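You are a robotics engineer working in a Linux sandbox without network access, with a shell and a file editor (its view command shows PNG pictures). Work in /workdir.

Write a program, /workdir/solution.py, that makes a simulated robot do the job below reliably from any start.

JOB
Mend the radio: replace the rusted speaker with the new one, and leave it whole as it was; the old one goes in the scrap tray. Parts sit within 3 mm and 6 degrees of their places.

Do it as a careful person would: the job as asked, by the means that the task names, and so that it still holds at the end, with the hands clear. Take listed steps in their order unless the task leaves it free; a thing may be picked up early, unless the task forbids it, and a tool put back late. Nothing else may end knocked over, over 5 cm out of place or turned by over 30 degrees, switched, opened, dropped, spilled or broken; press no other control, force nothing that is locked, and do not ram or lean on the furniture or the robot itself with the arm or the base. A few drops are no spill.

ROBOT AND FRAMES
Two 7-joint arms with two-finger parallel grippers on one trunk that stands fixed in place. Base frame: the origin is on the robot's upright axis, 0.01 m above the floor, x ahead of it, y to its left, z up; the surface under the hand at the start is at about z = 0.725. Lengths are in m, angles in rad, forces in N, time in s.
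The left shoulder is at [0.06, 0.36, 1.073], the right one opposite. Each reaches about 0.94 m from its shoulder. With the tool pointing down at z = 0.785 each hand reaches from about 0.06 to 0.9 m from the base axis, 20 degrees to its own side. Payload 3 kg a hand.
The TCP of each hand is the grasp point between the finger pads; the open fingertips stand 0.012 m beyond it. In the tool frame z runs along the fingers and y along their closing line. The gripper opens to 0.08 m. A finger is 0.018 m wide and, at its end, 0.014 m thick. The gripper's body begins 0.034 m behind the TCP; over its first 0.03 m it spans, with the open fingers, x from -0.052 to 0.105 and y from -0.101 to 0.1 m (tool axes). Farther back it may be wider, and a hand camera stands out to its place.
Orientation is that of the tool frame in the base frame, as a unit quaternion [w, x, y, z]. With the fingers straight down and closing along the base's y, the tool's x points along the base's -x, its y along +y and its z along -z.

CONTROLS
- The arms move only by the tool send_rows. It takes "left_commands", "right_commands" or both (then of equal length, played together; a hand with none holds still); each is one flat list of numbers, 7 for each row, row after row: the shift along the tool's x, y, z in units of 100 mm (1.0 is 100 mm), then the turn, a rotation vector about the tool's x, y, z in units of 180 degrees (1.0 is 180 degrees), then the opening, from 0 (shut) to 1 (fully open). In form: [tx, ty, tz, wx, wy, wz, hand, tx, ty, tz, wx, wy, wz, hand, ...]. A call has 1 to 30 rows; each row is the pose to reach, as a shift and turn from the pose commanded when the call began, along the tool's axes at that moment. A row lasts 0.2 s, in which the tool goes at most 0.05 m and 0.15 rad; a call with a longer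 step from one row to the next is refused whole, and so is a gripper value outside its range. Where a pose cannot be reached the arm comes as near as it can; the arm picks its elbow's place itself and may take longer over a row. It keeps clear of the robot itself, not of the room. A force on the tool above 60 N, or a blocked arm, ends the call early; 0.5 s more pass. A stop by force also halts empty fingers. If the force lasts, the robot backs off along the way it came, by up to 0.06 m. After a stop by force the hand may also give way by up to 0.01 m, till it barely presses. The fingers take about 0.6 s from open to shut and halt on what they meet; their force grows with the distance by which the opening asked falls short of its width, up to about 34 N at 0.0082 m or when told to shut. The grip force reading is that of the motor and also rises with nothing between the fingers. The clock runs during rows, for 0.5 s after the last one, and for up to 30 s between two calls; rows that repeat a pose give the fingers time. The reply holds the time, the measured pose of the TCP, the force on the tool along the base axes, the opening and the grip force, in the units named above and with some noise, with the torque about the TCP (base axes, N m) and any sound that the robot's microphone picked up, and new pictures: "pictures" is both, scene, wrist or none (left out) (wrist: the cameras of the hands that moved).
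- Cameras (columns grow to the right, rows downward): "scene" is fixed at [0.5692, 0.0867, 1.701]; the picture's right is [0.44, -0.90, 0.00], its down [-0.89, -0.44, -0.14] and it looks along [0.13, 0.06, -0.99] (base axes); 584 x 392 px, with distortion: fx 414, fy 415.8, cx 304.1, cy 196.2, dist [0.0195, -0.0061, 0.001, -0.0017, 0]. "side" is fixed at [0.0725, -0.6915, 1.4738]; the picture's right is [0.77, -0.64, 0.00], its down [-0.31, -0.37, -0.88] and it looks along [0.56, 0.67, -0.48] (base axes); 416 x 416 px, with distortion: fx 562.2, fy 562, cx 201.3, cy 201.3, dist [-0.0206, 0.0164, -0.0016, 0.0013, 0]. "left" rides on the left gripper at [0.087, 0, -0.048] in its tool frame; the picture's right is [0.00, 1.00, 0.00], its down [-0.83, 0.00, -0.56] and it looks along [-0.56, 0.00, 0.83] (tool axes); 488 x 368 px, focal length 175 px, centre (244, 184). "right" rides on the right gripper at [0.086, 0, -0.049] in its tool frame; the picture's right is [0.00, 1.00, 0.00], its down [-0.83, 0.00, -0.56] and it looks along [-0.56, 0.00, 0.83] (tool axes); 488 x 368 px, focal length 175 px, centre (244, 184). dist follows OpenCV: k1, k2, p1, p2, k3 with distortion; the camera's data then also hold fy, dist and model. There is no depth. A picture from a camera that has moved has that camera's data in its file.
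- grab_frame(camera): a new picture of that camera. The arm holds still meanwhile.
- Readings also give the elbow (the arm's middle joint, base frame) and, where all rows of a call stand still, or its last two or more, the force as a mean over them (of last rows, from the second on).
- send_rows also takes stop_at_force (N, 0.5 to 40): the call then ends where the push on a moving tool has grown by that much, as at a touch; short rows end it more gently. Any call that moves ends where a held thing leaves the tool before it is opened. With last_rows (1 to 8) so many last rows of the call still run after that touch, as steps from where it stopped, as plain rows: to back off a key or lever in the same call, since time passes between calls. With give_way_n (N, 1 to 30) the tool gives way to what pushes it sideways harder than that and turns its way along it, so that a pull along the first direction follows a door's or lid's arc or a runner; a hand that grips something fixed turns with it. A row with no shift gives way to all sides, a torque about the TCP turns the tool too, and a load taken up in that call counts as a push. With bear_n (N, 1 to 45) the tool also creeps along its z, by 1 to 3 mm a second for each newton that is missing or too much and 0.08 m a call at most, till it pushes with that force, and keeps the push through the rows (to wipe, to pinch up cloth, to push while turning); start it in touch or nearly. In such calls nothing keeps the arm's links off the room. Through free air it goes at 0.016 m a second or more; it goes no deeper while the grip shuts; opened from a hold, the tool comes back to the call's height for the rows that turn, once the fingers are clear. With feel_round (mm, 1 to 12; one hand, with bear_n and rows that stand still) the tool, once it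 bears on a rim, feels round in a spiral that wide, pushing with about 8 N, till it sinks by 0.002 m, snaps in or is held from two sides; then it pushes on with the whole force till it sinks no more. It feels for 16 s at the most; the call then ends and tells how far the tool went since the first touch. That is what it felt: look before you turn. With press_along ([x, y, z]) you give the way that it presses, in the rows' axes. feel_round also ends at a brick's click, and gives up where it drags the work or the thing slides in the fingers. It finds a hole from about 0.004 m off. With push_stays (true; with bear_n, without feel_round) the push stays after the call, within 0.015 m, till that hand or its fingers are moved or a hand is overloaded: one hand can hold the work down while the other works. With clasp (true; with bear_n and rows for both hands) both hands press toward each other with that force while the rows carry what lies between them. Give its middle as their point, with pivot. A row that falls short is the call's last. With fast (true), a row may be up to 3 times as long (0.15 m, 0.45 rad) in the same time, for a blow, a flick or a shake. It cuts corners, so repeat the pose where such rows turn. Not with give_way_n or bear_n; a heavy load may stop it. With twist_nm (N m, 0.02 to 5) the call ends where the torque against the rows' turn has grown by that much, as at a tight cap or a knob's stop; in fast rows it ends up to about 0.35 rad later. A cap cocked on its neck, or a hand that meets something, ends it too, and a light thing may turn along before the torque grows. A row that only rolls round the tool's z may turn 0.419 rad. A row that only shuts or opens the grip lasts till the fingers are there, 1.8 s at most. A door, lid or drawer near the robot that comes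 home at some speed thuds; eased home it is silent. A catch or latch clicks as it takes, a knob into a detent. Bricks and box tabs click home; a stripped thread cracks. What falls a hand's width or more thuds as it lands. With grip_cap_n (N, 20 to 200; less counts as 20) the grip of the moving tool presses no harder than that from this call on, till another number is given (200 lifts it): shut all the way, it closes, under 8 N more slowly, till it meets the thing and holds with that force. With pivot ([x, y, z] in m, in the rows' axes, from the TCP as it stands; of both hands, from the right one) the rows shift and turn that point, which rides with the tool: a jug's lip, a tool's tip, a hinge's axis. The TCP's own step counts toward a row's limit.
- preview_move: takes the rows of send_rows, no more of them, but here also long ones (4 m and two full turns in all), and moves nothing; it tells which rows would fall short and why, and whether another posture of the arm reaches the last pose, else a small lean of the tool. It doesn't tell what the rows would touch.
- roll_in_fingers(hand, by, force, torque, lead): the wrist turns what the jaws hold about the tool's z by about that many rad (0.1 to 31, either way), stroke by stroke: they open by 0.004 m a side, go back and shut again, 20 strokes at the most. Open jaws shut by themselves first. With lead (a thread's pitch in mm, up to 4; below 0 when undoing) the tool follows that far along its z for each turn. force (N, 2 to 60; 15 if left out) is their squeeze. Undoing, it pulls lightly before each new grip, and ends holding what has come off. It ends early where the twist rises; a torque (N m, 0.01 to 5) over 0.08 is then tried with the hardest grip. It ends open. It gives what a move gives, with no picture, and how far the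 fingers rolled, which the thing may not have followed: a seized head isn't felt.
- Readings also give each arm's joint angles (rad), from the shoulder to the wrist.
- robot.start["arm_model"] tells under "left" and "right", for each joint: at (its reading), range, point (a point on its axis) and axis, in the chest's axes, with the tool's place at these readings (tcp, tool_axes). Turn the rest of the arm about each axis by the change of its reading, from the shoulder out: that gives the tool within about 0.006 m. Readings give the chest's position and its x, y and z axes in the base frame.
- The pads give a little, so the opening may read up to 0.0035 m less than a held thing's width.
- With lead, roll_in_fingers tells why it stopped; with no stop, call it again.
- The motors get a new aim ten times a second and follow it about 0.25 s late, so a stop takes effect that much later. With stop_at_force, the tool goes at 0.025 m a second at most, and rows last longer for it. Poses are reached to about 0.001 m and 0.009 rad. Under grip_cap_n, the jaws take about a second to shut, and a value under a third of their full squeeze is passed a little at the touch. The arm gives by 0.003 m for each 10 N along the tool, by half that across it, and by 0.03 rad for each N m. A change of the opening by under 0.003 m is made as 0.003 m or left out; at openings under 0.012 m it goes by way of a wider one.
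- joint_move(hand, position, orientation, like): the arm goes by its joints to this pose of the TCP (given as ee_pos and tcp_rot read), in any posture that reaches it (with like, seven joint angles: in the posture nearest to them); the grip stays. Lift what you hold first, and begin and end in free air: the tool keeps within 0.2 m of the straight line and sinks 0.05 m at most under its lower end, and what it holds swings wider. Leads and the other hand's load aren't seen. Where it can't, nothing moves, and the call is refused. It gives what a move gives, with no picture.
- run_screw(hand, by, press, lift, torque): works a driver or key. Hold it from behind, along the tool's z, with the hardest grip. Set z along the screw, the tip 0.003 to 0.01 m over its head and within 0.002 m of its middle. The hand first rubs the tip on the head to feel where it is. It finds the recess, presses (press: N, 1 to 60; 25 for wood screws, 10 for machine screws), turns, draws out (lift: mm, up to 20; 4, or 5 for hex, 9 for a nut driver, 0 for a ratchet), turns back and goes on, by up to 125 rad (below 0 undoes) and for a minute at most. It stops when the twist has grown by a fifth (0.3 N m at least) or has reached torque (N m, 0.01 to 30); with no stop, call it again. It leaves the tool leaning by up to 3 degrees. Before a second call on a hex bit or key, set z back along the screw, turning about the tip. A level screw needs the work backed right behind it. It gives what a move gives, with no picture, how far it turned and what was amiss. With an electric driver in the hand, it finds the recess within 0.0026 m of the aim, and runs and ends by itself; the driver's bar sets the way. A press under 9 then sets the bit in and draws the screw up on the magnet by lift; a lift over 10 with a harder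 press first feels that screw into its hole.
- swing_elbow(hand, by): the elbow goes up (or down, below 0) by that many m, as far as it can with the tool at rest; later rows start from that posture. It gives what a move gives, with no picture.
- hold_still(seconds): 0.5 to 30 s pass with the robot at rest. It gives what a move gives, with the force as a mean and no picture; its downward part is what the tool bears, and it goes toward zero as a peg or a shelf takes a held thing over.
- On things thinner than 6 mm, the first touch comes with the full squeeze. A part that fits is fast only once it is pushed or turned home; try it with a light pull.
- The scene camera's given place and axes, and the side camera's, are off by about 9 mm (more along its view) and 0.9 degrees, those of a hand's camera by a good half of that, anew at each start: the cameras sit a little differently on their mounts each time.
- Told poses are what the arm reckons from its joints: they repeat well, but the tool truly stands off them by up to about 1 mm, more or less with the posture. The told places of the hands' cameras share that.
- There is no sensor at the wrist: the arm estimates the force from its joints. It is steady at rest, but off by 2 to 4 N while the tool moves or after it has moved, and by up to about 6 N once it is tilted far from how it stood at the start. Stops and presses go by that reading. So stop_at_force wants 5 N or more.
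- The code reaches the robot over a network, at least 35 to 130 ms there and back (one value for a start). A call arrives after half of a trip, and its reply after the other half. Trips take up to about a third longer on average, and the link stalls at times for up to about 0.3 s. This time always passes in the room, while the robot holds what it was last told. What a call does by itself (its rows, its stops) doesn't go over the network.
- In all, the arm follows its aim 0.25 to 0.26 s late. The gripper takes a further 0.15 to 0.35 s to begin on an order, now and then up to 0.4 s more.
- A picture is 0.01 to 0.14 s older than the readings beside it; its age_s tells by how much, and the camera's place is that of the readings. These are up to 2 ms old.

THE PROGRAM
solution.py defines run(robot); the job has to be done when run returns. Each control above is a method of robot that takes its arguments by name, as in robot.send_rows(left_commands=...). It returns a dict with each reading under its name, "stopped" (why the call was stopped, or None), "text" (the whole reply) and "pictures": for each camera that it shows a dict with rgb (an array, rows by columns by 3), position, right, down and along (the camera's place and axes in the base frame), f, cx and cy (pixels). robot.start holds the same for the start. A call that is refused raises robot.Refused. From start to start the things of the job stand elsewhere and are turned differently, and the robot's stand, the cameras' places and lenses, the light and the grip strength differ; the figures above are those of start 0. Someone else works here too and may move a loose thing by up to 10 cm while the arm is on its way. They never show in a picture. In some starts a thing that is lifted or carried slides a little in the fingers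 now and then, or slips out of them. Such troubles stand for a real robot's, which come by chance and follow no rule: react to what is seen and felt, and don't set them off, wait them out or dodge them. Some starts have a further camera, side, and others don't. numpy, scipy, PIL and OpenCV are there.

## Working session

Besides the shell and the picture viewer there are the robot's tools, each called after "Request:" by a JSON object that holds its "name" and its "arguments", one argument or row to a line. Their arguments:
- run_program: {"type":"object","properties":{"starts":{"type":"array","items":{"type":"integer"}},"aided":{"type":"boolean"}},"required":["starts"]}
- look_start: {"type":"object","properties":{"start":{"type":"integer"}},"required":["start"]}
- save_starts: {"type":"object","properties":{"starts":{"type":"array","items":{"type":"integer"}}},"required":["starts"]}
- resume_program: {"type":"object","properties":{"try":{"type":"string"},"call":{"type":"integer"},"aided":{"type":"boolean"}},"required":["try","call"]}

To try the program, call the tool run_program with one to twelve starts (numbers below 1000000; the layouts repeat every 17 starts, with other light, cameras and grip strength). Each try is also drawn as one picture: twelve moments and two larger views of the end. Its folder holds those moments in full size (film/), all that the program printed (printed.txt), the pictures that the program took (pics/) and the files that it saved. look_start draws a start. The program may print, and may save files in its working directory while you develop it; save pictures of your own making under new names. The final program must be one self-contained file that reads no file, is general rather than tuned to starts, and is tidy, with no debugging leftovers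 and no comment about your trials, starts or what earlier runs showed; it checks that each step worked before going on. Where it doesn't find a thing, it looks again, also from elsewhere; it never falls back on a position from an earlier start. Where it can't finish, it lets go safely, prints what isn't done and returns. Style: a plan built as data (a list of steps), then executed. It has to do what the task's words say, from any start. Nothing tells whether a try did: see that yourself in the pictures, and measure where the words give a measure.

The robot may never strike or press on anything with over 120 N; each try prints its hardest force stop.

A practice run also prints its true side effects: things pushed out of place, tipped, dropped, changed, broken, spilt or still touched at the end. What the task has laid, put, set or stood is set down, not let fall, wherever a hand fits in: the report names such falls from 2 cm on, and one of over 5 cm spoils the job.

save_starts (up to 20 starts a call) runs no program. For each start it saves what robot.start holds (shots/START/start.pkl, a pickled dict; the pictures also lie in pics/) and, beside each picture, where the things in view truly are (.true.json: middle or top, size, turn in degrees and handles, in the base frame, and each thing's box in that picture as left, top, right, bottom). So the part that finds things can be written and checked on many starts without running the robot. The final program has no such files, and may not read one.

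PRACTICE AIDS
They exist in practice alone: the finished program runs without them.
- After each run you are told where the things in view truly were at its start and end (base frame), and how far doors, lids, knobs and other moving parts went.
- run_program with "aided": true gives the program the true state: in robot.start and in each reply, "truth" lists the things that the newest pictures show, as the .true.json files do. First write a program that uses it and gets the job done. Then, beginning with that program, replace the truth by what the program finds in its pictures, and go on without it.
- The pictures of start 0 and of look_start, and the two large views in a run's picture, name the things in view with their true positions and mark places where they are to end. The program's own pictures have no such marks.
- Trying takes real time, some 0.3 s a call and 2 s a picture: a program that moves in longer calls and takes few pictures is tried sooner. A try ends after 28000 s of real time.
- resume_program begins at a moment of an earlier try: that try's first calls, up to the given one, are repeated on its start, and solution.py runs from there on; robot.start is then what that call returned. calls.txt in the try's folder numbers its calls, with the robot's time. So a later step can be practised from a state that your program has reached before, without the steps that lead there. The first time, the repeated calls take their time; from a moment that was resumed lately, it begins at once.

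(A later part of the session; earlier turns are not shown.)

```bash
cd /workdir && cat src/c_vision.py src/d_arm.py
```

```text
# ---------------------------------------------------------------- vision

Outline = namedtuple('Outline', 'points tangents weights')
Patches = namedtuple('Patches', 'points colours weights')

# Hue and its tolerance, range of saturation, range of brightness; the fingers count as white.
COLOURS = {
    'table': (206, 26, (0.19, 0.52), (0.25, 0.9)),
    'blue': (222, 25, (0.5, 1), (0.15, 1)),
    'orange': (18, 12, (0.45, 1), (0.55, 2)),
    'red': (0, 13, (0.55, 1), (0.2, 0.9)),
    'rust': (20, 15, (0.3, 0.9), (0.12, 0.75)),
    'brass': (44, 16, (0.22, 0.8), (0.2, 2)),
    'green': (130, 38, (0.3, 1), (0.1, 1)),
    'silver': (0, 180, (0, 0.2), (0.55, 2)),
    'grey': (0, 180, (0, 0.17), (0.12, 0.75)),
    'black': (0, 180, (0, 0.35), (0, 0.45)),
    'any': (0, 180, (0, 1), (0, 2)),
}
LAYER = {colour: layer for layer, colour in enumerate(COLOURS)}


def outline(thing, eye, others=()):
    """The edges of a thing that show from the eye, in the thing's own frame."""
    shape, frame = thing.shape, thing.frame
    sight = unit(carry(inv(frame), eye[None]) - shape.corner)
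    shows_a, shows_b = ((face * sight).sum(1) > 0 for face in (shape.face_a, shape.face_b))
    tangent, outward = np.cross(shape.face_a, shape.face_b), shape.face_a + shape.face_b
    across = unit(np.cross(tangent, sight))
    across *= np.sign((across * outward).sum(1, keepdims=True) + 1e-9)
    bulge = np.where((shows_a & shows_b)[:, None], unit(outward), across)
    points = shape.corner + shape.bevel * (bulge - outward)

    distance = norm(carry(frame, shape.corner) - eye, axis=1)
    (reach_a, colour_a, axis_a), (reach_b, colour_b, axis_b) = (
        cast(eye, unit(carry(frame, shape.corner + side * across) - eye), [thing, *others])
        for side in (-0.04, 0.04))
    crease = (axis_a != axis_b) | (np.abs(reach_a - reach_b) > 1.5)
    weights = np.where(colour_a != colour_b, 1.0, 0.4 * crease)
    keep = (shows_a | shows_b) & (np.minimum(reach_a, reach_b) > distance - 0.8) & (weights > 0)
    return Outline(points[keep], tangent[keep], weights[keep])


def patches(thing, eye, others=()):
    """Spots on a thing, which should have its colours, and spots round it, which should not."""
    shape = thing.shape
    spots = np.random.default_rng(0).uniform(shape.low - [7, 7, 0], shape.high + [7, 7, 0], (200, 3))
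    sight = carry(thing.frame, spots) - eye
    reach, colours, _ = cast(eye, unit(sight), [thing])
    on = colours != 'table'
    reach, colours = np.where(on, reach, norm(sight, axis=1)), np.where(on, colours, shape.colour)
    shown = reach < cast(eye, unit(sight), others)[0] + 1
    weights = np.where(on, 1 / max((on & shown).sum(), 1), -0.5 / max((~on & shown).sum(), 1))
    points = carry(inv(thing.frame), eye + reach[:, None] * unit(sight))
    return Patches(points[shown], [LAYER[colour] for colour in colours[shown]], weights[shown])


def told_pose(picture):
    pose = np.eye(4)
    pose[:3] = np.transpose([picture[key] for key in ('right', 'down', 'along', 'position')])
    return motion(steps_of(pose) * [1000, 1000, 1000, 1, 1, 1])


class Lens:
    """A hand camera: its told place on the tool, how far it is off that, and its white."""

    def __init__(self, mount):
        self.mount, self.error, self.white = mount, np.eye(4), np.full(3, 200.0)


class View:
    """One picture of a hand camera."""

    def __init__(self, picture, lens, hands=()):
        self.lens, self.hands, self.told = lens, list(hands), told_pose(picture)
        self.focal, self.centre = picture['f'], np.array([picture['cx'], picture['cy']]) - 0.5
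        self.rgb = (picture['rgb'] * (200 / lens.white)).astype(np.float32)
        self.smooth = cv2.GaussianBlur(self.rgb, (0, 0), 0.6)

    @property
    def camera(self):
        return self.told @ self.lens.error

    @property
    def tool(self):
        return self.told @ inv(self.lens.mount)

    @property
    def eye(self):
        return self.camera[:3, 3]

    def pixels(self, points):
        """Where points of the camera's frame lie in the picture."""
        return self.centre + self.focal * points[..., :2] / np.maximum(points[..., 2:], 1)

    def project(self, points):
        return self.pixels(carry(inv(self.camera), points))

    def inside(self, pixels, margin=3):
        size = np.array(self.rgb.shape[1::-1])
        return ((pixels > margin) & (pixels < size - 1 - margin)).all(-1)

    def trace(self, to_camera, edges):
        """The pixels of an outline and its normals there."""
        pixels = self.pixels(carry(to_camera, edges.points))
        along = unit(self.pixels(carry(to_camera, edges.points + 0.1 * edges.tangents)) - pixels)
        return pixels, along[:, ::-1] * [1, -1]

    def read(self, maps, layers, pixels):
        """Values of a stack of maps at pixels; outside the picture, those of its border."""
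        column, row = np.moveaxis(np.clip(pixels + 0.5, 0, np.array(maps.shape[:0:-1]) - 1), -1, 0)
        return maps[layers, row.astype(int), column.astype(int)]

    @cached_property
    def edge_maps(self):
        """For eight directions: how much each pixel looks like an edge with that normal."""
        soft = cv2.GaussianBlur(self.rgb, (0, 0), 0.9)
        down, right = np.gradient(soft, axis=(0, 1))
        slopes = np.array([norm(np.cos(a) * right + np.sin(a) * down, axis=2)
                           for a in np.arange(8) * np.pi / 8])
        clear = np.maximum(slopes - 1.5 * np.roll(slopes, 4, 0), 0)
        return np.array([cv2.GaussianBlur(layer / (layer + 5), (0, 0), 0.8) for layer in clear])

    def edge_score(self, to_cameras, edges):
        """How well an outline lies on edges, for each of many similar frames."""
        normals = self.trace(to_cameras[len(to_cameras) // 2], edges)[1]
        layers = np.round(np.arctan2(normals[:, 1], normals[:, 0]) * 8 / np.pi).astype(int) % 8
        pixels = self.pixels(carry(to_cameras, edges.points))
        return self.read(self.edge_maps, layers, pixels) @ edges.weights / (edges.weights.sum() + 1)

    @cached_property
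    def colour_maps(self):
        """For each colour: 1 where it shows, 0 where another does, a little where nothing does."""
        hue, saturation, value = cv2.split(cv2.cvtColor(self.smooth / 200, cv2.COLOR_RGB2HSV))
        maps = np.float32([(np.abs(wrap(hue - middle)) <= tolerance) & (pale <= saturation)
                           & (saturation <= rich) & (dark <= value) & (value <= bright)
                           for middle, tolerance, (pale, rich), (dark, bright) in COLOURS.values()])
        maps[LAYER['black']] *= 1 - maps[LAYER['table']]
        hidden = np.ones(hue.shape, np.uint8)
        hidden[1:-1, 1:-1] = 0
        for finger in self.hands[:2]:
            for solid in finger.shape.solids:
                corners = self.project(carry(finger.frame, corners_of(solid)))
                cv2.fillConvexPoly(hidden, cv2.convexHull(corners.astype(np.int32)), 1)
        maps[:, hidden > 0] = 0.3
        return maps

    def colour_at(self, colour, points):
        return self.read(self.colour_maps, LAYER[colour], self.project(points))

    def colour_score(self, to_cameras, spots):
        pixels = self.pixels(carry(to_cameras, spots.points))
        return self.read(self.colour_maps, spots.colours, pixels) @ spots.weights

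    def nearest_edges(self, pixels, normals, reach):
        """How far along each normal the picture has an edge, and how clear that edge is."""
        offsets = np.arange(-reach - 1.25, reach + 1.3, 0.5)
        profile = 0
        for aside in (-1, 0, 1):
            start = pixels + aside * normals[:, ::-1] * [1, -1]
            spots = (start[:, None] + offsets[:, None] * normals[:, None]).astype(np.float32)
            profile += cv2.remap(self.smooth, spots, None, cv2.INTER_CUBIC) / 3
        slope = norm(profile[:, 2:] - profile[:, :-2], axis=2)
        before, here, after = slope[:, :-2], slope[:, 1:-1], slope[:, 2:]
        places = offsets[2:-2] + 0.25 * (after - before) / np.maximum(2 * here - before - after, 1e-6)
        peak = (here >= before) & (here > after)
        merit = peak * np.sqrt(here) * np.exp(-0.5 * (offsets[2:-2] / (0.6 * reach)) ** 2)
        best = np.arange(len(pixels)), merit.argmax(1)
        clarity = peak[best] * np.clip((here[best] - 4) / 12, 0, 1) * self.inside(pixels)
        return np.where(peak[best], places[best], 0), clarity


def fit(sightings, to_cameras, spread, reaches=(3, 2.5, 2, 2, 1.5, 1.5)):
    """Parameters that lay outlines on the pictures' edges, and each outline's share that fits.

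    sightings are (view, outline) pairs; to_cameras(parameters) gives the frame of each outline
    in its camera; spread tells how far from zero each parameter is likely to be.
    """
    spread = np.asarray(spread, float)
    free = np.flatnonzero(spread)
    values = np.zeros(len(spread))
    nudges = 1e-3 * np.diag(spread)[free]
    for reach in reaches:
        frames = zip(to_cameras(values), *(to_cameras(values + nudge) for nudge in nudges))
        slopes, gaps, weights, shares = [], [], [], []
        for (view, edges), (frame, *nudged) in zip(sightings, frames):
            pixels, normals = view.trace(frame, edges)
            gap, clarity = view.nearest_edges(pixels, normals, reach)
            shifted = view.pixels(carry(np.array(nudged), edges.points))
            slopes.append(1e3 * ((shifted - pixels) * normals).sum(2).T)
            gaps.append(gap)
            weights.append(clarity * edges.weights)
            shown = edges.weights @ view.inside(pixels)
            shares.append(weights[-1] @ (np.abs(gap) < 1.2) / max(shown, 8))
        slope, gap, weight = map(np.concatenate, (slopes, gaps, weights))
        step = np.zeros(len(free))
        for _ in range(4):
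            trust = weight / (1 + ((gap - slope @ step) / (0.5 * reach)) ** 2) ** 2
            step = np.linalg.solve(slope.T * trust @ slope + np.eye(len(free)),
                                   slope.T @ (trust * gap) - values[free] / spread[free])
        values[free] += step * spread[free]
    return values, shares


def lattice(*spans):
    """All motions with shifts and turns within these (range, step) pairs; None holds one still."""
    axes = [np.arange(-(span[0] // span[1]), span[0] // span[1] + 1) * span[1] if span else [0]
            for span in spans]
    return motion(list(itertools.product(*axes)))


def finger_outline(width):
    points = np.concatenate([np.linspace(a, b, 12) for a, b in FINGER_EDGES]) + [0, width / 2, 0]
    tangents = np.repeat([unit(np.subtract(b, a)) for a, b in FINGER_EDGES], 12, 0)
    both = [np.concatenate([values, values * [1, -1, 1]]) for values in (points, tangents)]
    return Outline(*both, np.ones(2 * len(points)))


def scores(view, thing, others, poses):
    """How well a thing would match the picture at each of many poses near its own."""
    frames = inv(view.camera) @ poses @ inv(thing.pose) @ thing.frame
    edges, spots = outline(thing, view.eye, others), patches(thing, view.eye, others)
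    edges = Outline(*(values[::len(values) // 150 + 1] for values in edges))
    return view.edge_score(frames, edges) + 0.6 * view.colour_score(frames, spots)


Match = namedtuple('Match', 'pose edges colours sighting')


def refine(view, thing, others, pivot, spread, earlier=()):
    """Fits a thing's pose, turning it about the pivot, and tells how well it then matches."""
    sighting = view, outline(thing, view.eye, others)
    sightings = [sighting, *earlier]

    def to_cameras(steps):
        frame = pivot @ motion(steps) @ inv(pivot) @ thing.frame
        return [inv(seen.camera) @ frame for seen, _ in sightings]

    steps, shares = fit(sightings, to_cameras, spread)
    colours = view.colour_score(to_cameras(steps)[0], patches(thing, view.eye, others))
    return Match(pivot @ motion(steps) @ inv(pivot) @ thing.pose, shares[0], colours, sighting)


def match(view, thing, others, pivot, motions, spread):
    """The best match of a thing among these motions about the pivot, refined."""
    poses = pivot @ motions @ inv(pivot) @ thing.pose
    best = scores(view, thing, others, poses).argmax()
    return refine(view, thing.moved_to(poses[best]), others, pivot @ motions[best], spread)


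def quality(found):
    return found.edges + found.colours


def believable(found):
    return found.edges > 0.45 and found.colours > 0.25


# ---------------------------------------------------------------- arms

class Trouble(Exception):
    """Something did not go as planned; the step may be tried again."""


def fingertip_depth(lean):
    """How far below the TCP the fingers end."""
    return 12 * np.cos(np.radians(lean)) + 9 * abs(np.sin(np.radians(lean)))


def hand_points(opening):
    """Points on the underside of a hand, in the tool's frame."""
    finger = [(1, 12), (7, 12), (13, 12), (18, -12), (25, -21)]
    points = [(x, side * (opening / 2 + y), z)
              for x in (-9, 0, 9) for side in (1, -1) for y, z in finger]
    points += [(x, y, -34) for x in range(-50, 110, 14) for y in range(-98, 99, 14)
               if abs(x) < 40 or abs(y) < 45]
    return np.array(points)


class Arm:
    def __init__(self, robot, side):
        self.robot, self.side = robot, side
        self.sign = 1 if side == 'left' else -1
        self.shoulder = 1000 * np.array(robot.start['chest position']) + [60, 360 * self.sign, 0]
        self.heard = ''
        self.read(robot.start)
        self.aim, self.opening = self.pose, self.width
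        self.lens = None

    def read(self, reply):
        w, x, y, z = reply[self.side + '_tcp_rot']
        turn = Rotation.from_quat([x, y, z, w]).as_rotvec(degrees=True)
        self.pose = motion([*1000 * np.array(reply[self.side + '_ee_pos']), *turn])
        self.push = reply[self.side + '_wrist_force'][2]
        self.width = 1000 * reply[self.side + '_grip_width']

    def spare_reach(self, tool):
        """How much farther the wrist could stretch with the tool at this pose."""
        to_shoulder = self.shoulder - (tool[:3, 3] - 207 * tool[:3, 2])
        along = to_shoulder @ tool[:3, 2]
        return 719 - np.hypot(norm(to_shoulder - along * tool[:3, 2]) - 88, along)

    def within_reach(self, tool):
        """This pose, drawn toward the shoulder as far as is needed."""
        while self.spare_reach(tool) < 25:
            tool = at(*10 * unit(self.shoulder[:2] - tool[:2, 3])) @ tool
        return tool

    def fingers(self, tool):
        return [Thing(FINGER, tool @ at(yaw=turn) @ at(y=self.width / 2)) for turn in (0, 180)]

    def move(self, *waypoints, opening=None, step=45, touch=None, rest=0):
        """Goes through the waypoints; tells whether a touch of that force ended the move."""
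        if opening is not None:
            self.opening = min(opening, 80)
        poses = []
        for first, last in zip((self.aim, *waypoints), waypoints):
            distance, angle = apart(first, last)
            count = int(max(distance / step, angle / 8)) + 1
            poses += [between(first, last, row / count) for row in range(1, count + 1)]
        poses += poses[-1:] * rest
        return any(self.send(poses[row:row + 30], touch) for row in range(0, len(poses), 30))

    def send(self, poses, touch):
        rows = [[*steps_of(inv(self.aim) @ pose) / [100, 100, 100, 180, 180, 180],
                 np.clip(self.opening / 80, 0, 1)] for pose in poses]
        options = {self.side + '_commands': np.ravel(rows).tolist()}
        if touch:
            options['stop_at_force'] = touch
        reply = self.robot.send_rows(**options)
        self.read(reply)
        self.heard += ''.join(line for line in reply['text'].splitlines() if 'heard' in line)
        stop = reply['stopped']
        if not stop and 'out of reach' not in reply['text']:
            self.aim = poses[-1]
            return False
        if touch and stop and 'as much as was asked' in stop:
            self.aim = raised(poses[-1], self.pose[2, 3] - poses[-1][2, 3])
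            return True
        self.aim = self.pose
        raise Trouble(stop or f'the {self.side} hand fell short of its aim')

    def rise(self, height, **options):
        return self.move(raised(self.aim, height), **options)

    def open_to(self, opening):
        self.move(self.aim, opening=opening, rest=1)

    def settle(self, goal, tolerance):
        """Trims away what the joints' friction has left between the tool and its goal."""
        for _ in range(10):
            error = steps_of(inv(self.pose) @ goal)
            if norm(error * [1, 1, 0.2, 0.3, 0.3, 1]) < tolerance:
                break
            self.move(self.aim @ motion(0.5 * error))
```

```bash
cd /workdir && cat src/e_bench.py
```

```text
# ---------------------------------------------------------------- the bench as seen

class Bench:
    """What lies where, and the ways of finding that out."""

    CELL = 4
    AREA = np.stack(np.meshgrid(np.arange(300, 1100, CELL), np.arange(-600, 1000, CELL),
                                indexing='ij'), -1)

    def __init__(self, robot):
        self.robot = robot
        self.left, self.right = Arm(robot, 'left'), Arm(robot, 'right')
        self.table = TABLE_HEIGHT
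        self.bare = np.zeros(self.AREA.shape[:2], bool)
        self.things = {}
        self.snapped = [name for name, part in PARTS.items() if part.hold]
        self.radio = self.tray = None

    # -- the model

    def home(self, name):
        """The pose of a part in the radio's frame."""
        return at(0, *np.multiply(PARTS[name].home, self.radio.scale))

    def assembly(self):
        """The shape of the housing with the parts that are snapped onto it."""
        solids = list(HOUSING.solids)
        for name in self.snapped:
            shift = [0, *PARTS[name].home]
            solids += [solid._replace(low=solid.low + shift, high=solid.high + shift)
                       for solid in PARTS[name].shape.solids]
        return Shape(*solids)

    def others(self, *left_out):
        return [thing for thing in self.things.values()
                if thing not in left_out and not thing.lost and thing.name not in self.snapped]

    def standing(self, *left_out):
        """The things on the table, without those left out and whatever rides on them or an arm."""
        away = [*left_out, self.held_by(self.left), self.held_by(self.right)]
        return [thing for thing in self.others(*away) if not (thing.carrier and thing.carrier in away)]

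    def held_by(self, arm):
        return next((thing for thing in self.things.values() if thing.carrier is arm), None)

    def cells(self, points):
        index = np.round((points[..., :2] - self.AREA[0, 0]) / self.CELL).astype(int)
        return tuple(np.moveaxis(np.clip(index, 0, np.array(self.bare.shape) - 1), -1, 0))

    def plane(self, height=0):
        return np.dstack([self.AREA, np.full(self.bare.shape, self.table + height)])

    def relief(self, things):
        """A map of how high these things stand above the table."""
        heights = np.zeros(self.bare.shape, np.float32)
        blocks = [carry(thing.frame, corners_of(solid)) for thing in things
                  for solid in thing.shape.solids]
        for corners in sorted(blocks, key=lambda corners: corners[:, 2].max()):
            hull = cv2.convexHull(np.int32(np.transpose(self.cells(corners)[::-1])))
            cv2.fillConvexPoly(heights, hull, corners[:, 2].max() - self.table)
        return heights

    def blobs(self, mask, smallest):
        """The connected areas of a map that cover so many square millimetres, largest first."""
        _, labels, stats, _ = cv2.connectedComponentsWithStats(np.uint8(mask))
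        areas = stats[:, cv2.CC_STAT_AREA] * self.CELL ** 2
        return [self.AREA[labels == k] for k in np.argsort(-areas) if k and areas[k] >= smallest]

    def table_top(self):
        hull = cv2.convexHull(np.int32(np.transpose(self.cells(self.blobs(self.bare, 0)[0])[::-1])))
        return cv2.fillConvexPoly(np.zeros(self.bare.shape, np.uint8), hull, 1)

    # -- getting about

    def travel(self, arm, goal, opening=None):
        """Takes a hand to a pose, over whatever stands between."""
        if abs(yaw_of(goal) - yaw_of(arm.aim)) > 170:
            self.travel(arm, at(*arm.aim[:3, 3]) @ pointing_down())
        held = self.held_by(arm)
        points = hand_points(max(arm.width, opening or 0))
        if held:
            points = np.concatenate([points, carry(inv(arm.pose), held.points)])
        relief = cv2.dilate(self.relief(self.standing()), np.ones((9, 9))) + self.table
        cruise = -np.inf
        for share in np.linspace(0, 1, 30):
            tool = between(arm.aim, goal, share)
            swept = carry(tool, points)
            cruise = max(cruise, tool[2, 3] + 15 + (relief[self.cells(swept)] - swept[:, 2]).max())
        up, over = (raised(pose, max(cruise - pose[2, 3], 0)) for pose in (arm.aim, goal))
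        arm.move(up, over, goal, opening=opening, step=30 if held else 45, rest=1)
        if apart(arm.pose, goal)[0] > 4:
            arm.aim = arm.pose
            arm.move(goal, rest=1)

    def stand_by(self, arm):
        goal = at(480, 400 * arm.sign, self.table + 220) @ pointing_down(-45 * arm.sign)
        if apart(arm.aim, goal)[0] > 20:
            arm.move(raised(arm.aim, max(0, self.table + 140 - arm.aim[2, 3])), goal)

    def look(self, arm):
        picture = self.robot.grab_frame(camera=arm.side)['pictures'][arm.side]
        if not arm.lens:
            self.measure_lens(arm, picture)
        view = View(picture, arm.lens)
        other = self.right if arm is self.left else self.left
        view.hands = arm.fingers(view.tool) + other.fingers(other.pose)
        view.width = arm.width
        self.bare |= view.colour_at('table', self.plane()) == 1
        return view

    def look_at(self, arm, target, distance, yaw=0, elevation=88):
        """A picture from that far off the target, looking toward yaw and down by the elevation."""
        tool = pointing_down(yaw, CAMERA_ELEVATION - elevation)
        down = np.radians(elevation)
        eye = target + at(yaw=yaw)[:3, :3] @ [-np.cos(down), 0, np.sin(down)] * distance
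        goal = arm.within_reach(at(*eye - tool[:3, :3] @ CAMERA_PLACE) @ tool)
        self.travel(arm, goal, None if self.held_by(arm) else 80)
        return self.look(arm)

    # -- calibration

    def measure_lens(self, arm, picture):
        """Finds from the fingers in its picture how a camera sits, and what it shows as white."""
        lens = Lens(inv(arm.pose) @ told_pose(picture))
        view, edges = View(picture, lens), finger_outline(arm.width)
        frames = lattice((15, 1), (15, 1), (27, 1.5), None, None, None) @ inv(lens.mount)
        frame = frames[view.edge_score(frames, edges).argmax()]
        steps, (share,) = fit([(view, edges)], lambda steps: [motion(steps) @ frame],
                              (3, 3, 3, 0, 0.5, 0.5))
        if share < 0.6:
            raise Trouble(f'the {arm.side} fingers do not show in their camera')
        lens.error = inv(motion(steps) @ frame @ lens.mount)
        spots = [(9, side * (arm.width / 2 + y), z) for side in (1, -1) for y, z in FINGER_WHITE]
        columns, rows = np.round(view.project(carry(view.tool, np.array(spots)))).astype(int).T
        lens.white = np.median(picture['rgb'][rows, columns], 0)
        arm.lens = lens

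    def measure_radio(self, directions):
        """Fits the radio's pose and size, and the left camera's seat, to views from all round."""
        radio, lens, views = self.radio, self.left.lens, []
        for yaw, elevation in directions:
            middle = (radio.pose @ at(0, 10, 40))[:3, 3]
            view = self.look_at(self.left, middle, 150, yaw_of(radio.pose) + yaw, elevation)
            views.append(view)
        poses = radio.pose @ lattice((6, 1.5), (6, 1.5), (18, 2), None, None, (2, 2))
        trials = [Thing(radio.shape, radio.pose, radio.scale * k) for k in (0.94, 0.97, 1, 1.03, 1.06)]
        merit = [sum(scores(view, trial, view.hands, poses) for view in views) for trial in trials]
        size, place = np.unravel_index(np.argmax(merit), np.shape(merit))
        radio.scale = trials[size].scale
        radio.put(poses[place])

        def to_cameras(steps):
            error = lens.error @ motion(steps[:6])
            frame = radio.pose @ motion(steps[6:12]) @ np.diag([radio.scale + steps[12]] * 3 + [1])
            return ([inv(view.told @ error) @ frame for view in views]
                    + [inv(lens.mount @ error)] * len(views))

        for _ in range(2):
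            holder = self.things.get('holder') or Thing(HOLDER, radio.pose, radio.scale)
            radio.sightings = [(view, outline(radio, view.eye, [holder, *view.hands])) for view in views]
            fingers = [(view, finger_outline(view.width)) for view in views]
            steps, shares = fit(radio.sightings + fingers, to_cameras,
                                (2, 2, 2, 0.7, 0.7, 0.7, 3, 3, 3, 0, 0, 2, 0.03))
            lens.error = lens.error @ motion(steps[:6])
            radio.put(radio.pose @ motion(steps[6:12]))
            radio.scale += steps[12]
        if np.mean(shares[:len(views)]) < 0.45:
            raise Trouble('the radio does not look as it should')
        return views

    # -- finding things

    def spot(self, thing, view, poses):
        """The best match of a thing in a picture among widely spread poses, or None."""
        above = thing.moved_to(np.eye(4))
        spots = patches(above, np.array([0, 0, 1e4]))
        merit = np.concatenate([view.colour_score(inv(view.camera) @ some @ above.frame, spots)
                                for some in np.array_split(poses, len(poses) // 4000 + 1)])
        others, found = self.others(thing) + view.hands, []
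        near = lattice((8, 1.6), (8, 1.6), None, None, None, None if thing.shape.round else (8, 2))
        while len(found) < 6 and merit.max(initial=0) > 0.35:
            pose = poses[merit.argmax()]
            found.append(match(view, thing.moved_to(pose), others, pose, near, (3, 3, 1, 0, 0, 3)))
            alike = (norm(poses[:, :3, 3] - pose[:3, 3], axis=1) < 20) & (poses[:, :3, 1] @ pose[:3, 1] > 0.9)
            merit[alike] = 0
        return max((one for one in found if quality(one) > 1.38), key=quality, default=None)

    def likely_poses(self, view, colour, height, yaws, floor=0):
        """Upright poses wherever that colour shows at that height over the table."""
        shows = view.colour_at(colour, self.plane(height)) * self.table_top() == 1
        shows &= norm(self.AREA - view.eye[:2], axis=2) < 1.3 * (view.eye[2] - self.table)
        steps = [(x, y, self.table + floor, 0, 0, yaw)
                 for x, y in self.AREA[::2, ::2][shows[::2, ::2]] for yaw in yaws]
        return motion(steps) if steps else np.zeros((0, 4, 4))

    def find_radio(self, views):
        """Looks closely wherever the clip's orange shows beside the holder's blue."""
        merit = 1
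        for colour, height in (('blue', 8), ('orange', 62)):
            shows = sum(view.colour_at(colour, self.plane(height)) == 1 for view in views)
            merit = merit * cv2.GaussianBlur(np.float32(shows), (0, 0), 10)
        for yaw in (0, -40, 0):
            x, y = self.AREA.reshape(-1, 2)[merit.argmax()]
            view = self.look_at(self.left, np.array([x, y, self.table + 40]), 210, yaw, 68)
            poses = self.likely_poses(view, 'orange', 62, range(0, 360, 10), floor=8) @ at(y=-35)
            trials = [Thing(self.assembly(), np.eye(4), size, 'radio') for size in np.arange(0.86, 1.15, 0.04)]
            found = [(one, trial) for trial in trials for one in [self.spot(trial, view, poses)] if one]
            if found:
                one, trial = max(found, key=lambda pair: quality(pair[0]))
                return trial.moved_to(one.pose)
            if yaw:
                merit[norm(self.AREA - (x, y), axis=2) < 100] = 0
        raise Trouble('the radio is not to be seen')

    def spot_tray(self, view):
        """Notes where the tray is, if the picture shows it whole."""
        red = np.uint8(view.colour_at('red', self.plane(TRAY_RIM)) == 1)
        for blob in self.blobs(cv2.morphologyEx(red, cv2.MORPH_CLOSE, np.ones((3, 3))), 4000):
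            (x, y), sides, yaw = cv2.minAreaRect(np.float32(blob))
            if min(sides) > 65 and max(sides) < 150:
                a, b = np.divide(sides, 2) + 2
                walls = [box(a, (b - 4, b), (0, TRAY_RIM), 'red'), box(a, (-b, 4 - b), (0, TRAY_RIM), 'red'),
                         box((a - 4, a), b, (0, TRAY_RIM), 'red'), box((-a, 4 - a), b, (0, TRAY_RIM), 'red')]
                shape = Shape(box(a, b, (0, TRAY_FLOOR), 'red'), *walls)
                self.things['tray'] = self.tray = Thing(shape, at(x, y, self.table, yaw), name='tray')
                return True
        return False

    def lookouts(self, near=None):
        """Views from above: first of a place, then of the table round it."""
        places = LOOKOUTS if near is None else [near, *sorted(LOOKOUTS, key=lambda place: norm(place - near))]
        for x, y in places:
            yield self.look_at(self.left, np.array([x, y, self.table]), 260, elevation=74)

    def find_tray(self):
        if not any(self.spot_tray(view) for view in self.lookouts(self.tray.pose[:2, 3])):
            raise Trouble('the scrap tray is not to be seen')

    def find(self, thing, views=()):
        """Searches the table for a thing that is not where it was."""
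        thing.lost = True
        self.stand_by(self.right)
        turn = 0 if thing.shape.round else 80 if thing.shape.symmetric else 170
        yaws = yaw_of(thing.pose) + np.arange(-turn, turn + 11, 10)
        for view in views or self.lookouts(thing.pose[:2, 3]):
            colour = cast(np.array([0, 0, 1e4]), np.array([[0, 0, -1]]), [thing.moved_to(np.eye(4))])[1][0]
            colour = thing.shape.colour if colour == 'any' else colour
            poses = self.likely_poses(view, colour, thing.shape.high[2] / 2, yaws)
            found = self.spot(thing, view, poses)
            if found:
                thing.put(level(found.pose, self.table))
                thing.lost, thing.sightings = False, []
                return
        raise Trouble(f'the {thing.name} is not to be seen')

    def track(self, thing, view, leeway=12):
        """Updates the pose of a resting thing from a picture; tells whether it was there."""
        others = self.others(thing) + view.hands
        turn = None if thing.shape.round else (leeway / 2, 1.5)
        spread = (3, 3, 0.15, 0, 0, 0 if thing.shape.round else 3)
        found = match(view, thing, others, thing.pose,
                      lattice((leeway, 1.5), (leeway, 1.5), None, None, None, turn), spread)
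        if not believable(found):
            return False
        if max(apart(found.pose, thing.pose)) > 1.5:
            thing.sightings = []
        found = refine(view, thing.moved_to(found.pose), others, found.pose, spread, thing.sightings)
        thing.sightings = [found.sighting, *thing.sightings[:2]]
        thing.put(raised(found.pose, thing.pose[2, 3] - found.pose[2, 3]), thing.carrier)
        return True

    def track_held(self, arm, view):
        """Updates how a thing lies in the fingers from a picture, and notes whether it slid."""
        thing = self.held_by(arm)
        seen, others = thing.moved_to(view.tool @ thing.offset), self.standing() + view.hands
        found = refine(view, seen, others, view.tool, (0.3, 0.3, 0.15, 0.1, 0.15, 0.4))
        slid = match(view, seen, others, view.tool,
                     lattice((12, 1.2), None, (12, 1.2), None, (20, 2), None), (1, 0.3, 1, 0.2, 2, 0.5))
        if slid.edges > found.edges + 0.15 and max(apart(slid.pose, seen.pose)) > 1.5:
            found, thing.slid = slid, True
        thing.offset = inv(view.tool) @ found.pose
```

```bash
cd /workdir && cat src/f_job.py
```

```text
# ---------------------------------------------------------------- the job

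WRIST = 125  # how far the tool may yaw either way
NUDGES = [(0, 0), (0, 0), (0, 0), (1, 0), (-1, 0), (0, 1), (0, -1), (2, 0), (-2, 0),
          (1, 1), (-1, -1), (1, -1), (-1, 1)]


def tool_for(thing, grip, pose=None):
    """The tool's pose for a grip on a thing, as it lies or at another pose."""
    height = grip.floor * thing.scale + 1 + fingertip_depth(grip.lean)
    place = thing.pose if pose is None else pose
    return place @ at(0, grip.y * thing.scale, height) @ pointing_down(grip.yaw, grip.lean)


class Job(Bench):
    def __init__(self, robot):
        super().__init__(robot)
        self.places = {}
        self.grips = {}
        self.first_views = []
        self.idle_push = 0
        self.misses = Counter()

    # -- choosing places and grips

    def grips_of(self, thing):
        return [RADIO_GRIP] if thing is self.radio else PARTS[thing.name].grips

    def obstacles(self, *left_out):
        """A map of heights that also counts the places kept free, and takes unknown things as steep."""
        kept = [self.things[name].moved_to(pose) for name, pose in self.places.items()
                if self.things[name] not in left_out]
        known = cv2.dilate(self.relief(self.standing()), np.ones((7, 7))) > 0
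        unknown = ~self.bare & ~known & (self.table_top().cumsum(0) > 0)
        guess = 1.5 * self.CELL * cv2.distanceTransform(np.uint8(unknown), cv2.DIST_L2, 5) + 10 * unknown
        return np.maximum(self.relief(self.standing(*left_out) + kept), np.float32(guess))

    def clash(self, tool, opening, obstacles):
        """How much of a hand would be among the obstacles."""
        points = carry(tool, hand_points(opening))
        heights = obstacles[self.cells(points)]
        return np.maximum(self.table + heights + 4 * (heights > 0) - points[:, 2], 0).sum()

    def free_places(self, thing, grips, near, spare, margin, ignore=()):
        """Poses on bare table, nearest first, at which these (arm, grip) pairs can get at a thing."""
        obstacles = self.obstacles(thing, *ignore)
        room, to_edge = (self.CELL * cv2.distanceTransform(np.uint8(free), cv2.DIST_L2, 5)
                         for free in (obstacles == 0, self.table_top()))
        room = np.minimum(room, to_edge - 25)
        yaw = np.clip(yaw_of(self.things['holder'].pose), *np.array([-WRIST, WRIST]) - grips[0][1].yaw)
        footprint = thing.moved_to(at(yaw=yaw)).points[:, :2]
        spots = self.AREA[::2, ::2][room[::2, ::2] > margin]
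        spots = spots[room[self.cells(spots[:, None] + footprint)].min(1) > margin]
        for x, y in spots[np.argsort(norm(spots - near, axis=1))]:
            pose = at(x, y, self.table, yaw)
            tools = [(arm, tool_for(thing, grip, pose), grip.width + 24) for arm, grip in grips]
            if all(arm.spare_reach(tool) > spare and not self.clash(tool, opening, obstacles)
                   for arm, tool, opening in tools):
                yield pose

    def best_place(self, thing, grips, near, ignore=()):
        """A free place, well within reach and with room round it if there is one."""
        return next((place for spare, margin in ((90, 24), (55, 22), (25, 20), (12, 10))
                     for place in self.free_places(thing, grips, near, spare, margin, ignore)), None)

    def choose_grip(self, thing):
        """An arm and a grip for a thing: the left hand's plain grip, if that has the reach and the room."""
        if thing.carrier:
            return self.left, self.grips_of(thing)[0]
        turns = sorted(range(-90, 91, 15), key=abs) if thing.shape.round else (0, 180, -180)
        leans = (0,) if thing is self.radio else (0, 10, -10, 17, -20, 22, 27)
        obstacles, options = self.obstacles(thing), []
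        for lean, arm, turn, grip in itertools.product(leans, (self.left, self.right), turns, self.grips_of(thing)):
            grip = grip._replace(yaw=grip.yaw + turn, lean=lean)
            tool = tool_for(thing, grip)
            spare = arm.spare_reach(tool)
            if spare > 3 and abs(yaw_of(thing.pose) + grip.yaw) < WRIST:
                cost = 5 * self.clash(tool, self.opening_for(thing, grip), obstacles) + max(0, 18 - spare)
                options.append((cost, arm, grip))
        if not options:
            raise Trouble(f'no hand can get at the {thing.name}')
        return min(options, key=lambda option: option[0])[1:]

    def opening_for(self, thing, grip):
        width = grip.width * thing.scale
        if thing.shape.round and thing.carrier is self.radio:
            return width / 2 + LEDGE_DISTANCE * thing.scale - 14
        return width + 15

    # -- handling

    def locate(self, thing, view):
        """Updates a resting thing, and the radio if it lies in that; searches if it has gone."""
        outer = thing.carrier or thing
        if not self.track(outer, view):
            self.find(outer)
            return False
        if thing.carrier and thing.name not in self.snapped and not self.track(thing, view, 3):
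            self.find(thing)
            return False
        return True

    def still_there(self, thing, view):
        others = self.others(thing) + view.hands
        return refine(view, thing, others, thing.pose, (0.7, 0.7, 0.3, 0, 0, 0.5)).edges > 0.4

    def inspect(self, thing):
        middle = (thing.pose @ at(z=thing.shape.high[2] / 2))[:3, 3]
        if thing.carrier:
            middle = (self.radio.pose @ at(0, 5, 35))[:3, 3]
        return self.locate(thing, self.look_at(self.left, middle, 140, yaw_of(self.radio.pose), 82))

    def poise(self, arm, thing, grip):
        """Brings the open fingertips to just above a thing."""
        side = (0, 0.7, -0.7)[self.misses['grasp', thing.name] % 3]
        depth = (thing.shape.high[2] - grip.floor) * thing.scale + 3
        goal = raised(tool_for(thing, grip), depth) @ at(y=side)
        arm.move(raised(goal, arm.aim[2, 3] - goal[2, 3]))
        if arm.move(goal, step=5, touch=9):
            raise Trouble(f'the hand met something above the {thing.name}')
        arm.settle(goal, 0.5 if thing.shape.round and thing.carrier else 0.9)
        return depth

    def grasp(self, arm, thing, grip, depth):
        """Lowers the poised fingers round a thing and shuts them; gives its pose in the tool's frame."""
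        goal = tool_for(thing, grip)
        if arm.rise(-depth, step=3, touch=7):
            if arm.pose[2, 3] > goal[2, 3] + 2.5:
                self.misses['grasp', thing.name] += 1
                raise Trouble(f'a finger met something beside the {thing.name}')
            arm.rise(0.7)
        arm.open_to(0)
        self.radio.sightings = thing.sightings = []
        if not -4 < arm.width - grip.width * thing.scale < 2.5:
            arm.open_to(self.opening_for(thing, grip))
            raise Trouble(f'the fingers missed the {thing.name}')
        self.grips[arm], thing.slid = grip, False
        x, _, z, _, pitch, _ = steps_of(inv(arm.pose) @ goal)
        return motion([x, 0, z, 0, pitch, 0]) @ inv(tool_for(thing, grip, np.eye(4)))

    def lift(self, arm):
        """Draws a held thing straight up, clear of what it lay in, and looks how it is held."""
        thing = self.held_by(arm)
        relief = cv2.dilate(self.relief(self.standing()), np.ones((5, 5))) + self.table
        arm.rise(relief[self.cells(thing.points)].max() + 18 - thing.pose[2, 3], step=5, rest=1)
        self.track_held(arm, self.look(arm))

    def pick_up(self, thing):
        if thing.lost:
            self.find(thing)
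        for _ in range(4):
            if thing.shape.round:
                thing.put(at(*thing.pose[:3, 3], yaw_of(self.radio.pose)), thing.carrier)
            arm, grip = self.choose_grip(thing)
            self.stand_by(self.right if arm is self.left else self.left)
            self.travel(arm, raised(tool_for(thing, grip), 70), self.opening_for(thing, grip))
            if not self.locate(thing, self.look(arm)):
                continue
            depth = self.poise(arm, thing, grip)
            if self.still_there(thing, self.look(arm)):
                thing.carrier, thing.offset = arm, self.grasp(arm, thing, grip, depth)
                return self.lift(arm)
        raise Trouble(f'the {thing.name} keeps moving')

    def fetch(self, thing):
        """Gets a thing squarely into the left hand's plain grip, laying it down in between if need be."""
        for _ in range(4):
            if not isinstance(thing.carrier, Arm):
                self.pick_up(thing)
            if thing.carrier is self.left and self.grips[self.left] == self.grips_of(thing)[0] and not thing.slid:
                return
            self.park(thing)
        raise Trouble(f'the {thing.name} cannot be gripped squarely')

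    def let_go(self, arm, pose, carrier=None):
        thing = self.held_by(arm)
        thing.put(pose, carrier)
        self.radio.sightings = thing.sightings = []
        arm.open_to(max(self.opening_for(thing, self.grips[arm]), arm.width + 3))
        arm.rise(45, step=8)

    def set_down(self, thing, place):
        """Puts a held thing down on the table or the tray's floor."""
        arm = thing.carrier
        self.travel(arm, raised(place, 35) @ inv(thing.offset))
        self.track_held(arm, self.look(arm))
        arm.move(raised(place, 25) @ inv(thing.offset))
        touched = arm.rise(-32, step=4, touch=7)
        if touched and thing.pose[2, 3] > place[2, 3] + 6:
            self.bare[self.cells(thing.points)] = False
            arm.rise(30)
            raise Trouble(f'something lies where the {thing.name} was to go')
        self.let_go(arm, level(thing.pose, place[2, 3]))

    def park(self, thing):
        """Lays a held thing on the table where the left hand can take it again."""
        arm = thing.carrier
        grips = [(arm, self.grips[arm]), (self.left, self.grips_of(thing)[0])]
        near = self.places.get(thing.name, self.places['radio'] @ at(-30, 200))[:2, 3]
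        place = self.best_place(thing, grips, near)
        if place is None:
            raise Trouble(f'there is no room for the {thing.name}')
        self.set_down(thing, place)
        self.locate(thing, self.look(arm))

    def lower_into(self, thing, place, entry):
        """Lowers a held thing between its guides; tells whether it got down to its place."""
        arm = thing.carrier
        nudge = np.multiply(NUDGES[self.misses['fit', thing.name] % len(NUDGES)], 0.9)
        start = raised(place, entry + 3) @ inv(thing.offset) @ at(*nudge)
        arm.move(raised(start, 8))
        if not arm.rise(-8, step=4, touch=7):
            arm.settle(start, 0.5)
            arm.rise(place[2, 3] - thing.pose[2, 3] - 1, step=2.5, touch=7)
        self.radio.sightings = []
        if thing.pose[2, 3] < place[2, 3] + 2.3:
            return True
        self.misses['fit', thing.name] += 1
        arm.rise(entry + 10, step=5)
        return False

    def bear_down(self, arm, force, until='never'):
        """Presses harder and harder with touching fingers, up to a force or a sound."""
        arm.heard, idle = '', self.idle_push
        for _ in range(12):
            if arm.push - idle > force - 2 or until in arm.heard:
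                break
            arm.rise(-min(5, 0.4 * (force - arm.push + idle)), step=1.5)

    def touch_down(self, arm, goal):
        """Sets the fingertips on a surface at about the goal."""
        if not arm.move(raised(goal, 8), step=5, touch=9):
            arm.settle(raised(goal, 8), 1)
        self.idle_push = arm.push
        if not arm.rise(-18, step=3, touch=7) or abs(arm.pose[2, 3] - goal[2, 3]) > 3.5:
            raise Trouble('the radio is not as high as it should be there')

    def pull_off(self, thing):
        """Undoes a snap fit: one hand holds the radio down, the other pulls the part."""
        radio, hold = self.radio, PARTS[thing.name].hold
        puller, holder = (self.left, self.right)[::1 if hold.puller == 'left' else -1]
        self.inspect(radio)
        self.travel(self.left, raised(self.two_hand_tools(thing, radio.pose)[self.left], 40))
        tools = self.two_hand_tools(thing, radio.pose)
        self.travel(holder, raised(tools[holder], 40), hold.down.width * radio.scale)
        self.travel(puller, raised(tools[puller], 40), self.opening_for(thing, hold.pull))
        self.touch_down(holder, tools[holder])
        offset = self.grasp(puller, thing, hold.pull, self.poise(puller, thing, hold.pull))
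        self.bear_down(holder, 36)
        puller.heard, idle, start = '', puller.push, puller.pose[2, 3]
        while 'pop' not in puller.heard:
            if idle - puller.push > 45 or puller.pose[2, 3] > start + 14:
                puller.rise(start - puller.aim[2, 3], step=2)
                raise Trouble(f'the {thing.name} does not come off')
            puller.rise(1.5, step=1)
        self.snapped.remove(thing.name)
        radio.shape = self.assembly()
        thing.carrier, thing.offset = puller, offset
        holder.rise(50, step=6)
        self.stand_by(holder)
        self.lift(puller)

    def two_hand_tools(self, thing, pose):
        """Where each hand goes to pull a part off the radio at that pose."""
        hold = PARTS[thing.name].hold
        puller, holder = (self.left, self.right)[::1 if hold.puller == 'left' else -1]
        gap = (PARTS[thing.name].home[0] + hold.pull.y - hold.down.y) * (1 - thing.scale)
        return {puller: tool_for(thing, hold.pull, pose @ self.home(thing.name)),
                holder: tool_for(self.radio, hold.down, pose @ at(y=-gap))}

    def press_home(self, thing):
        """Presses a part that rests on its catch until it snaps in."""
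        arm, part = self.left, PARTS[thing.name]
        y = 0 if thing.name != 'clip' else part.grips[0].y
        top = 1e3 - cast(np.array([0, y, 1e3]), np.array([[0, 0, -1]]), [Thing(part.shape, np.eye(4))])[0][0]
        goal = tool_for(thing, Grip(y, top, 0, -90, 0))
        self.travel(arm, raised(goal, 40), 0)
        self.touch_down(arm, goal)
        self.bear_down(arm, 48, until='snap')
        arm.rise(50, step=6)
        self.radio.sightings = []
        if 'snap' not in arm.heard:
            raise Trouble(f'the {thing.name} does not snap in')
        self.snapped.append(thing.name)
        thing.offset = self.home(thing.name)
        self.radio.shape = self.assembly()

    # -- the steps of the plan

    def survey(self):
        """Finds the radio, the tray, the new speaker and the free parts of the table."""
        self.stand_by(self.right)
        self.look(self.left)
        self.look(self.right)
        self.things = {}
        views = list(self.lookouts())
        self.things['radio'] = self.radio = radio = self.find_radio(views)
        self.first_views = self.measure_radio([(-70, 62), (0, 60), (0, 88)])
        self.table = radio.pose[2, 3] - 8
        self.things['holder'] = Thing(HOLDER, radio.pose, radio.scale, 'holder')
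        for name, part in PARTS.items():
            self.things[name] = Thing(part.shape, self.home(name), radio.scale, name)
            self.things[name].carrier = radio
        if not any(self.spot_tray(view) for view in views):
            raise Trouble('the scrap tray is not to be seen')
        self.things['new speaker'].put(at(z=self.table))
        self.find(self.things['new speaker'], views[::-1])

    def choose_places(self):
        """Keeps a place for the radio where both hands reach it, and one for the battery."""
        radio, battery, speaker = (self.things[name] for name in ('radio', 'battery', 'new speaker'))
        downs = [(self.right, part.hold.down) for part in PARTS.values()
                 if part.hold and part.hold.puller == 'left']
        grips = [(self.right, PARTS['battery'].hold.pull), (self.left, PARTS['battery'].grips[0])]
        spots = self.free_places(radio, [*downs, (self.left, RADIO_GRIP)], radio.pose[:2, 3], 45, 28, [speaker])
        for place, ignore in itertools.product(itertools.islice(spots, 0, 40, 4), ([], [speaker])):
            self.places = {'radio': place}
            beside = self.best_place(battery, grips, place[:2, 3], ignore)
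            if beside is not None:
                self.places['battery'] = beside
                return
        raise Trouble('there is no room to work on the table')

    def make_handy(self, name):
        """Moves a loose part that is in the way, or that the left hand can't take plainly."""
        thing = self.things[name]
        if thing.lost:
            self.find(thing)
        if not thing.carrier:
            crowded = cv2.dilate(self.obstacles(thing), np.ones((7, 7)))[self.cells(thing.points)].any()
            kept, self.places = self.places, {}
            arm, grip = self.choose_grip(thing)
            try:
                if crowded or arm is self.right or grip.lean:
                    self.pick_up(thing)
            finally:
                self.places = kept
        if thing.carrier:
            self.park(thing)

    def radio_to_work_place(self):
        radio = self.radio
        if radio.lost or not radio.carrier and max(apart(radio.pose, self.places['radio'])) > 12:
            self.pick_up(radio)
        if radio.carrier:
            self.set_down(radio, self.places['radio'])
            self.locate(radio, self.look(self.left))

    def measure_again(self):
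        """Views of the radio from all sides give better sizes and heights for everything."""
        radio, holder = self.radio, self.things['holder']
        self.measure_radio([(-90, 60), (0, 88), (0, 50), (70, 62)])
        step, self.table = radio.pose[2, 3] - self.table, radio.pose[2, 3]
        for name, thing in self.things.items():
            if thing is not self.tray:
                thing.scale, thing.sightings = radio.scale, []
            if thing is not radio:
                thing.offset = self.home(name) if thing.carrier else raised(thing.pose, step)
        at_first = radio.moved_to(holder.pose)
        for view in self.first_views:
            self.track(at_first, view, 3)
        holder.put(at_first.pose)

    def take_out(self, name):
        thing = self.things[name]
        if thing.lost:
            self.find(thing)
        if name in self.snapped:
            self.pull_off(thing)
        elif thing.carrier is self.radio:
            self.pick_up(thing)
        if thing.carrier:
            self.park(thing)
        self.places.pop(name, None)

    def scrap(self, name):
        thing = self.things[name]
        if thing.carrier is not self.left:
            self.pick_up(thing)
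        if thing.carrier is self.right:
            self.fetch(thing)
        self.find_tray()
        self.set_down(thing, at(*self.tray.pose[:2, 3], self.table + TRAY_FLOOR, yaw_of(thing.pose)))
        self.inspect(thing)
        if np.any(np.abs(carry(inv(self.tray.pose), thing.points)[:, :2]) > self.tray.shape.high[:2]):
            raise Trouble(f'the {name} is not in the tray')

    def put_in(self, name):
        thing, part, radio, arm = self.things[name], PARTS[name], self.radio, self.left
        home = self.home(name)
        if part.base:
            home = at(*self.things[part.base].offset[:2, 3], home[2, 3])
        for tries in range(1, len(NUDGES) + 1):
            self.fetch(thing)
            above = raised(radio.pose @ home, max(62 * radio.scale - home[2, 3], 20) + 12)
            self.travel(arm, above @ inv(thing.offset))
            view = self.look(arm)
            self.track_held(arm, view)
            if self.locate(radio, view) and not thing.slid:
                if self.lower_into(thing, radio.pose @ home, part.entry * radio.scale):
                    break
                thing.slid = tries % 2 == 0
        else:
            raise Trouble(f'the {name} does not go in')
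        self.let_go(arm, radio.pose @ home, radio)
        if not self.inspect(thing):
            raise Trouble(f'the {name} is not in its place')
        if part.hold:
            self.press_home(thing)

    def radio_to_holder(self):
        radio, arm, place = self.radio, self.left, self.things['holder'].pose
        for tries in range(1, len(NUDGES) + 1):
            self.fetch(radio)
            self.travel(arm, raised(place, 32) @ inv(radio.offset))
            self.track_held(arm, self.look(arm))
            if not radio.slid:
                if self.lower_into(radio, place, 14 * radio.scale):
                    break
                radio.slid = tries % 2 == 0
        else:
            raise Trouble('the radio does not go into its holder')
        self.let_go(arm, place)
        if not self.inspect(radio) or max(apart(radio.pose, place)) > 3:
            raise Trouble('the radio is not in its holder')

    def clear_hands(self):
        for arm in (self.right, self.left):
            self.stand_by(arm)

    def recover(self):
        """After trouble: notes what has left the fingers, and gets empty hands clear."""
        for arm in (self.left, self.right):
            thing = self.held_by(arm)
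            if thing:
                arm.open_to(0)
                if arm.width < 8:
                    thing.put(level(thing.pose, self.table))
                    thing.lost = True
            if not self.held_by(arm):
                if arm.opening == 0 and arm.width > 8:
                    arm.open_to(arm.width + 6)
                arm.rise(max(0, self.table + 120 - arm.aim[2, 3]), step=10)


STACK = ['clip', 'battery', 'chassis', 'can', 'board', 'ring']
PLAN = [
    (Job.survey,),
    (Job.choose_places,),
    (Job.make_handy, 'new speaker'),
    (Job.radio_to_work_place,),
    (Job.measure_again,),
    *[(Job.take_out, name) for name in STACK],
    (Job.scrap, 'old speaker'),
    (Job.put_in, 'new speaker'),
    *[(Job.put_in, name) for name in reversed(STACK)],
    (Job.radio_to_holder,),
    (Job.clear_hands,),
]


def describe(step):
    return ' '.join([step[0].__name__.replace('_', ' '), *step[1:]])


def attempt(job, step, tries=4):
    for _ in range(tries):
        try:
            step[0](job, *step[1:])
            return True
        except Trouble as trouble:
            print(f'{describe(step)}: {trouble}')
            job.recover()
    return False


def run(robot):
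    job = Job(robot)
    for index, step in enumerate(PLAN):
        if not attempt(job, step):
            print('Not done: ' + ', '.join(map(describe, PLAN[index:])))
            return
    print('The radio is mended.')
```

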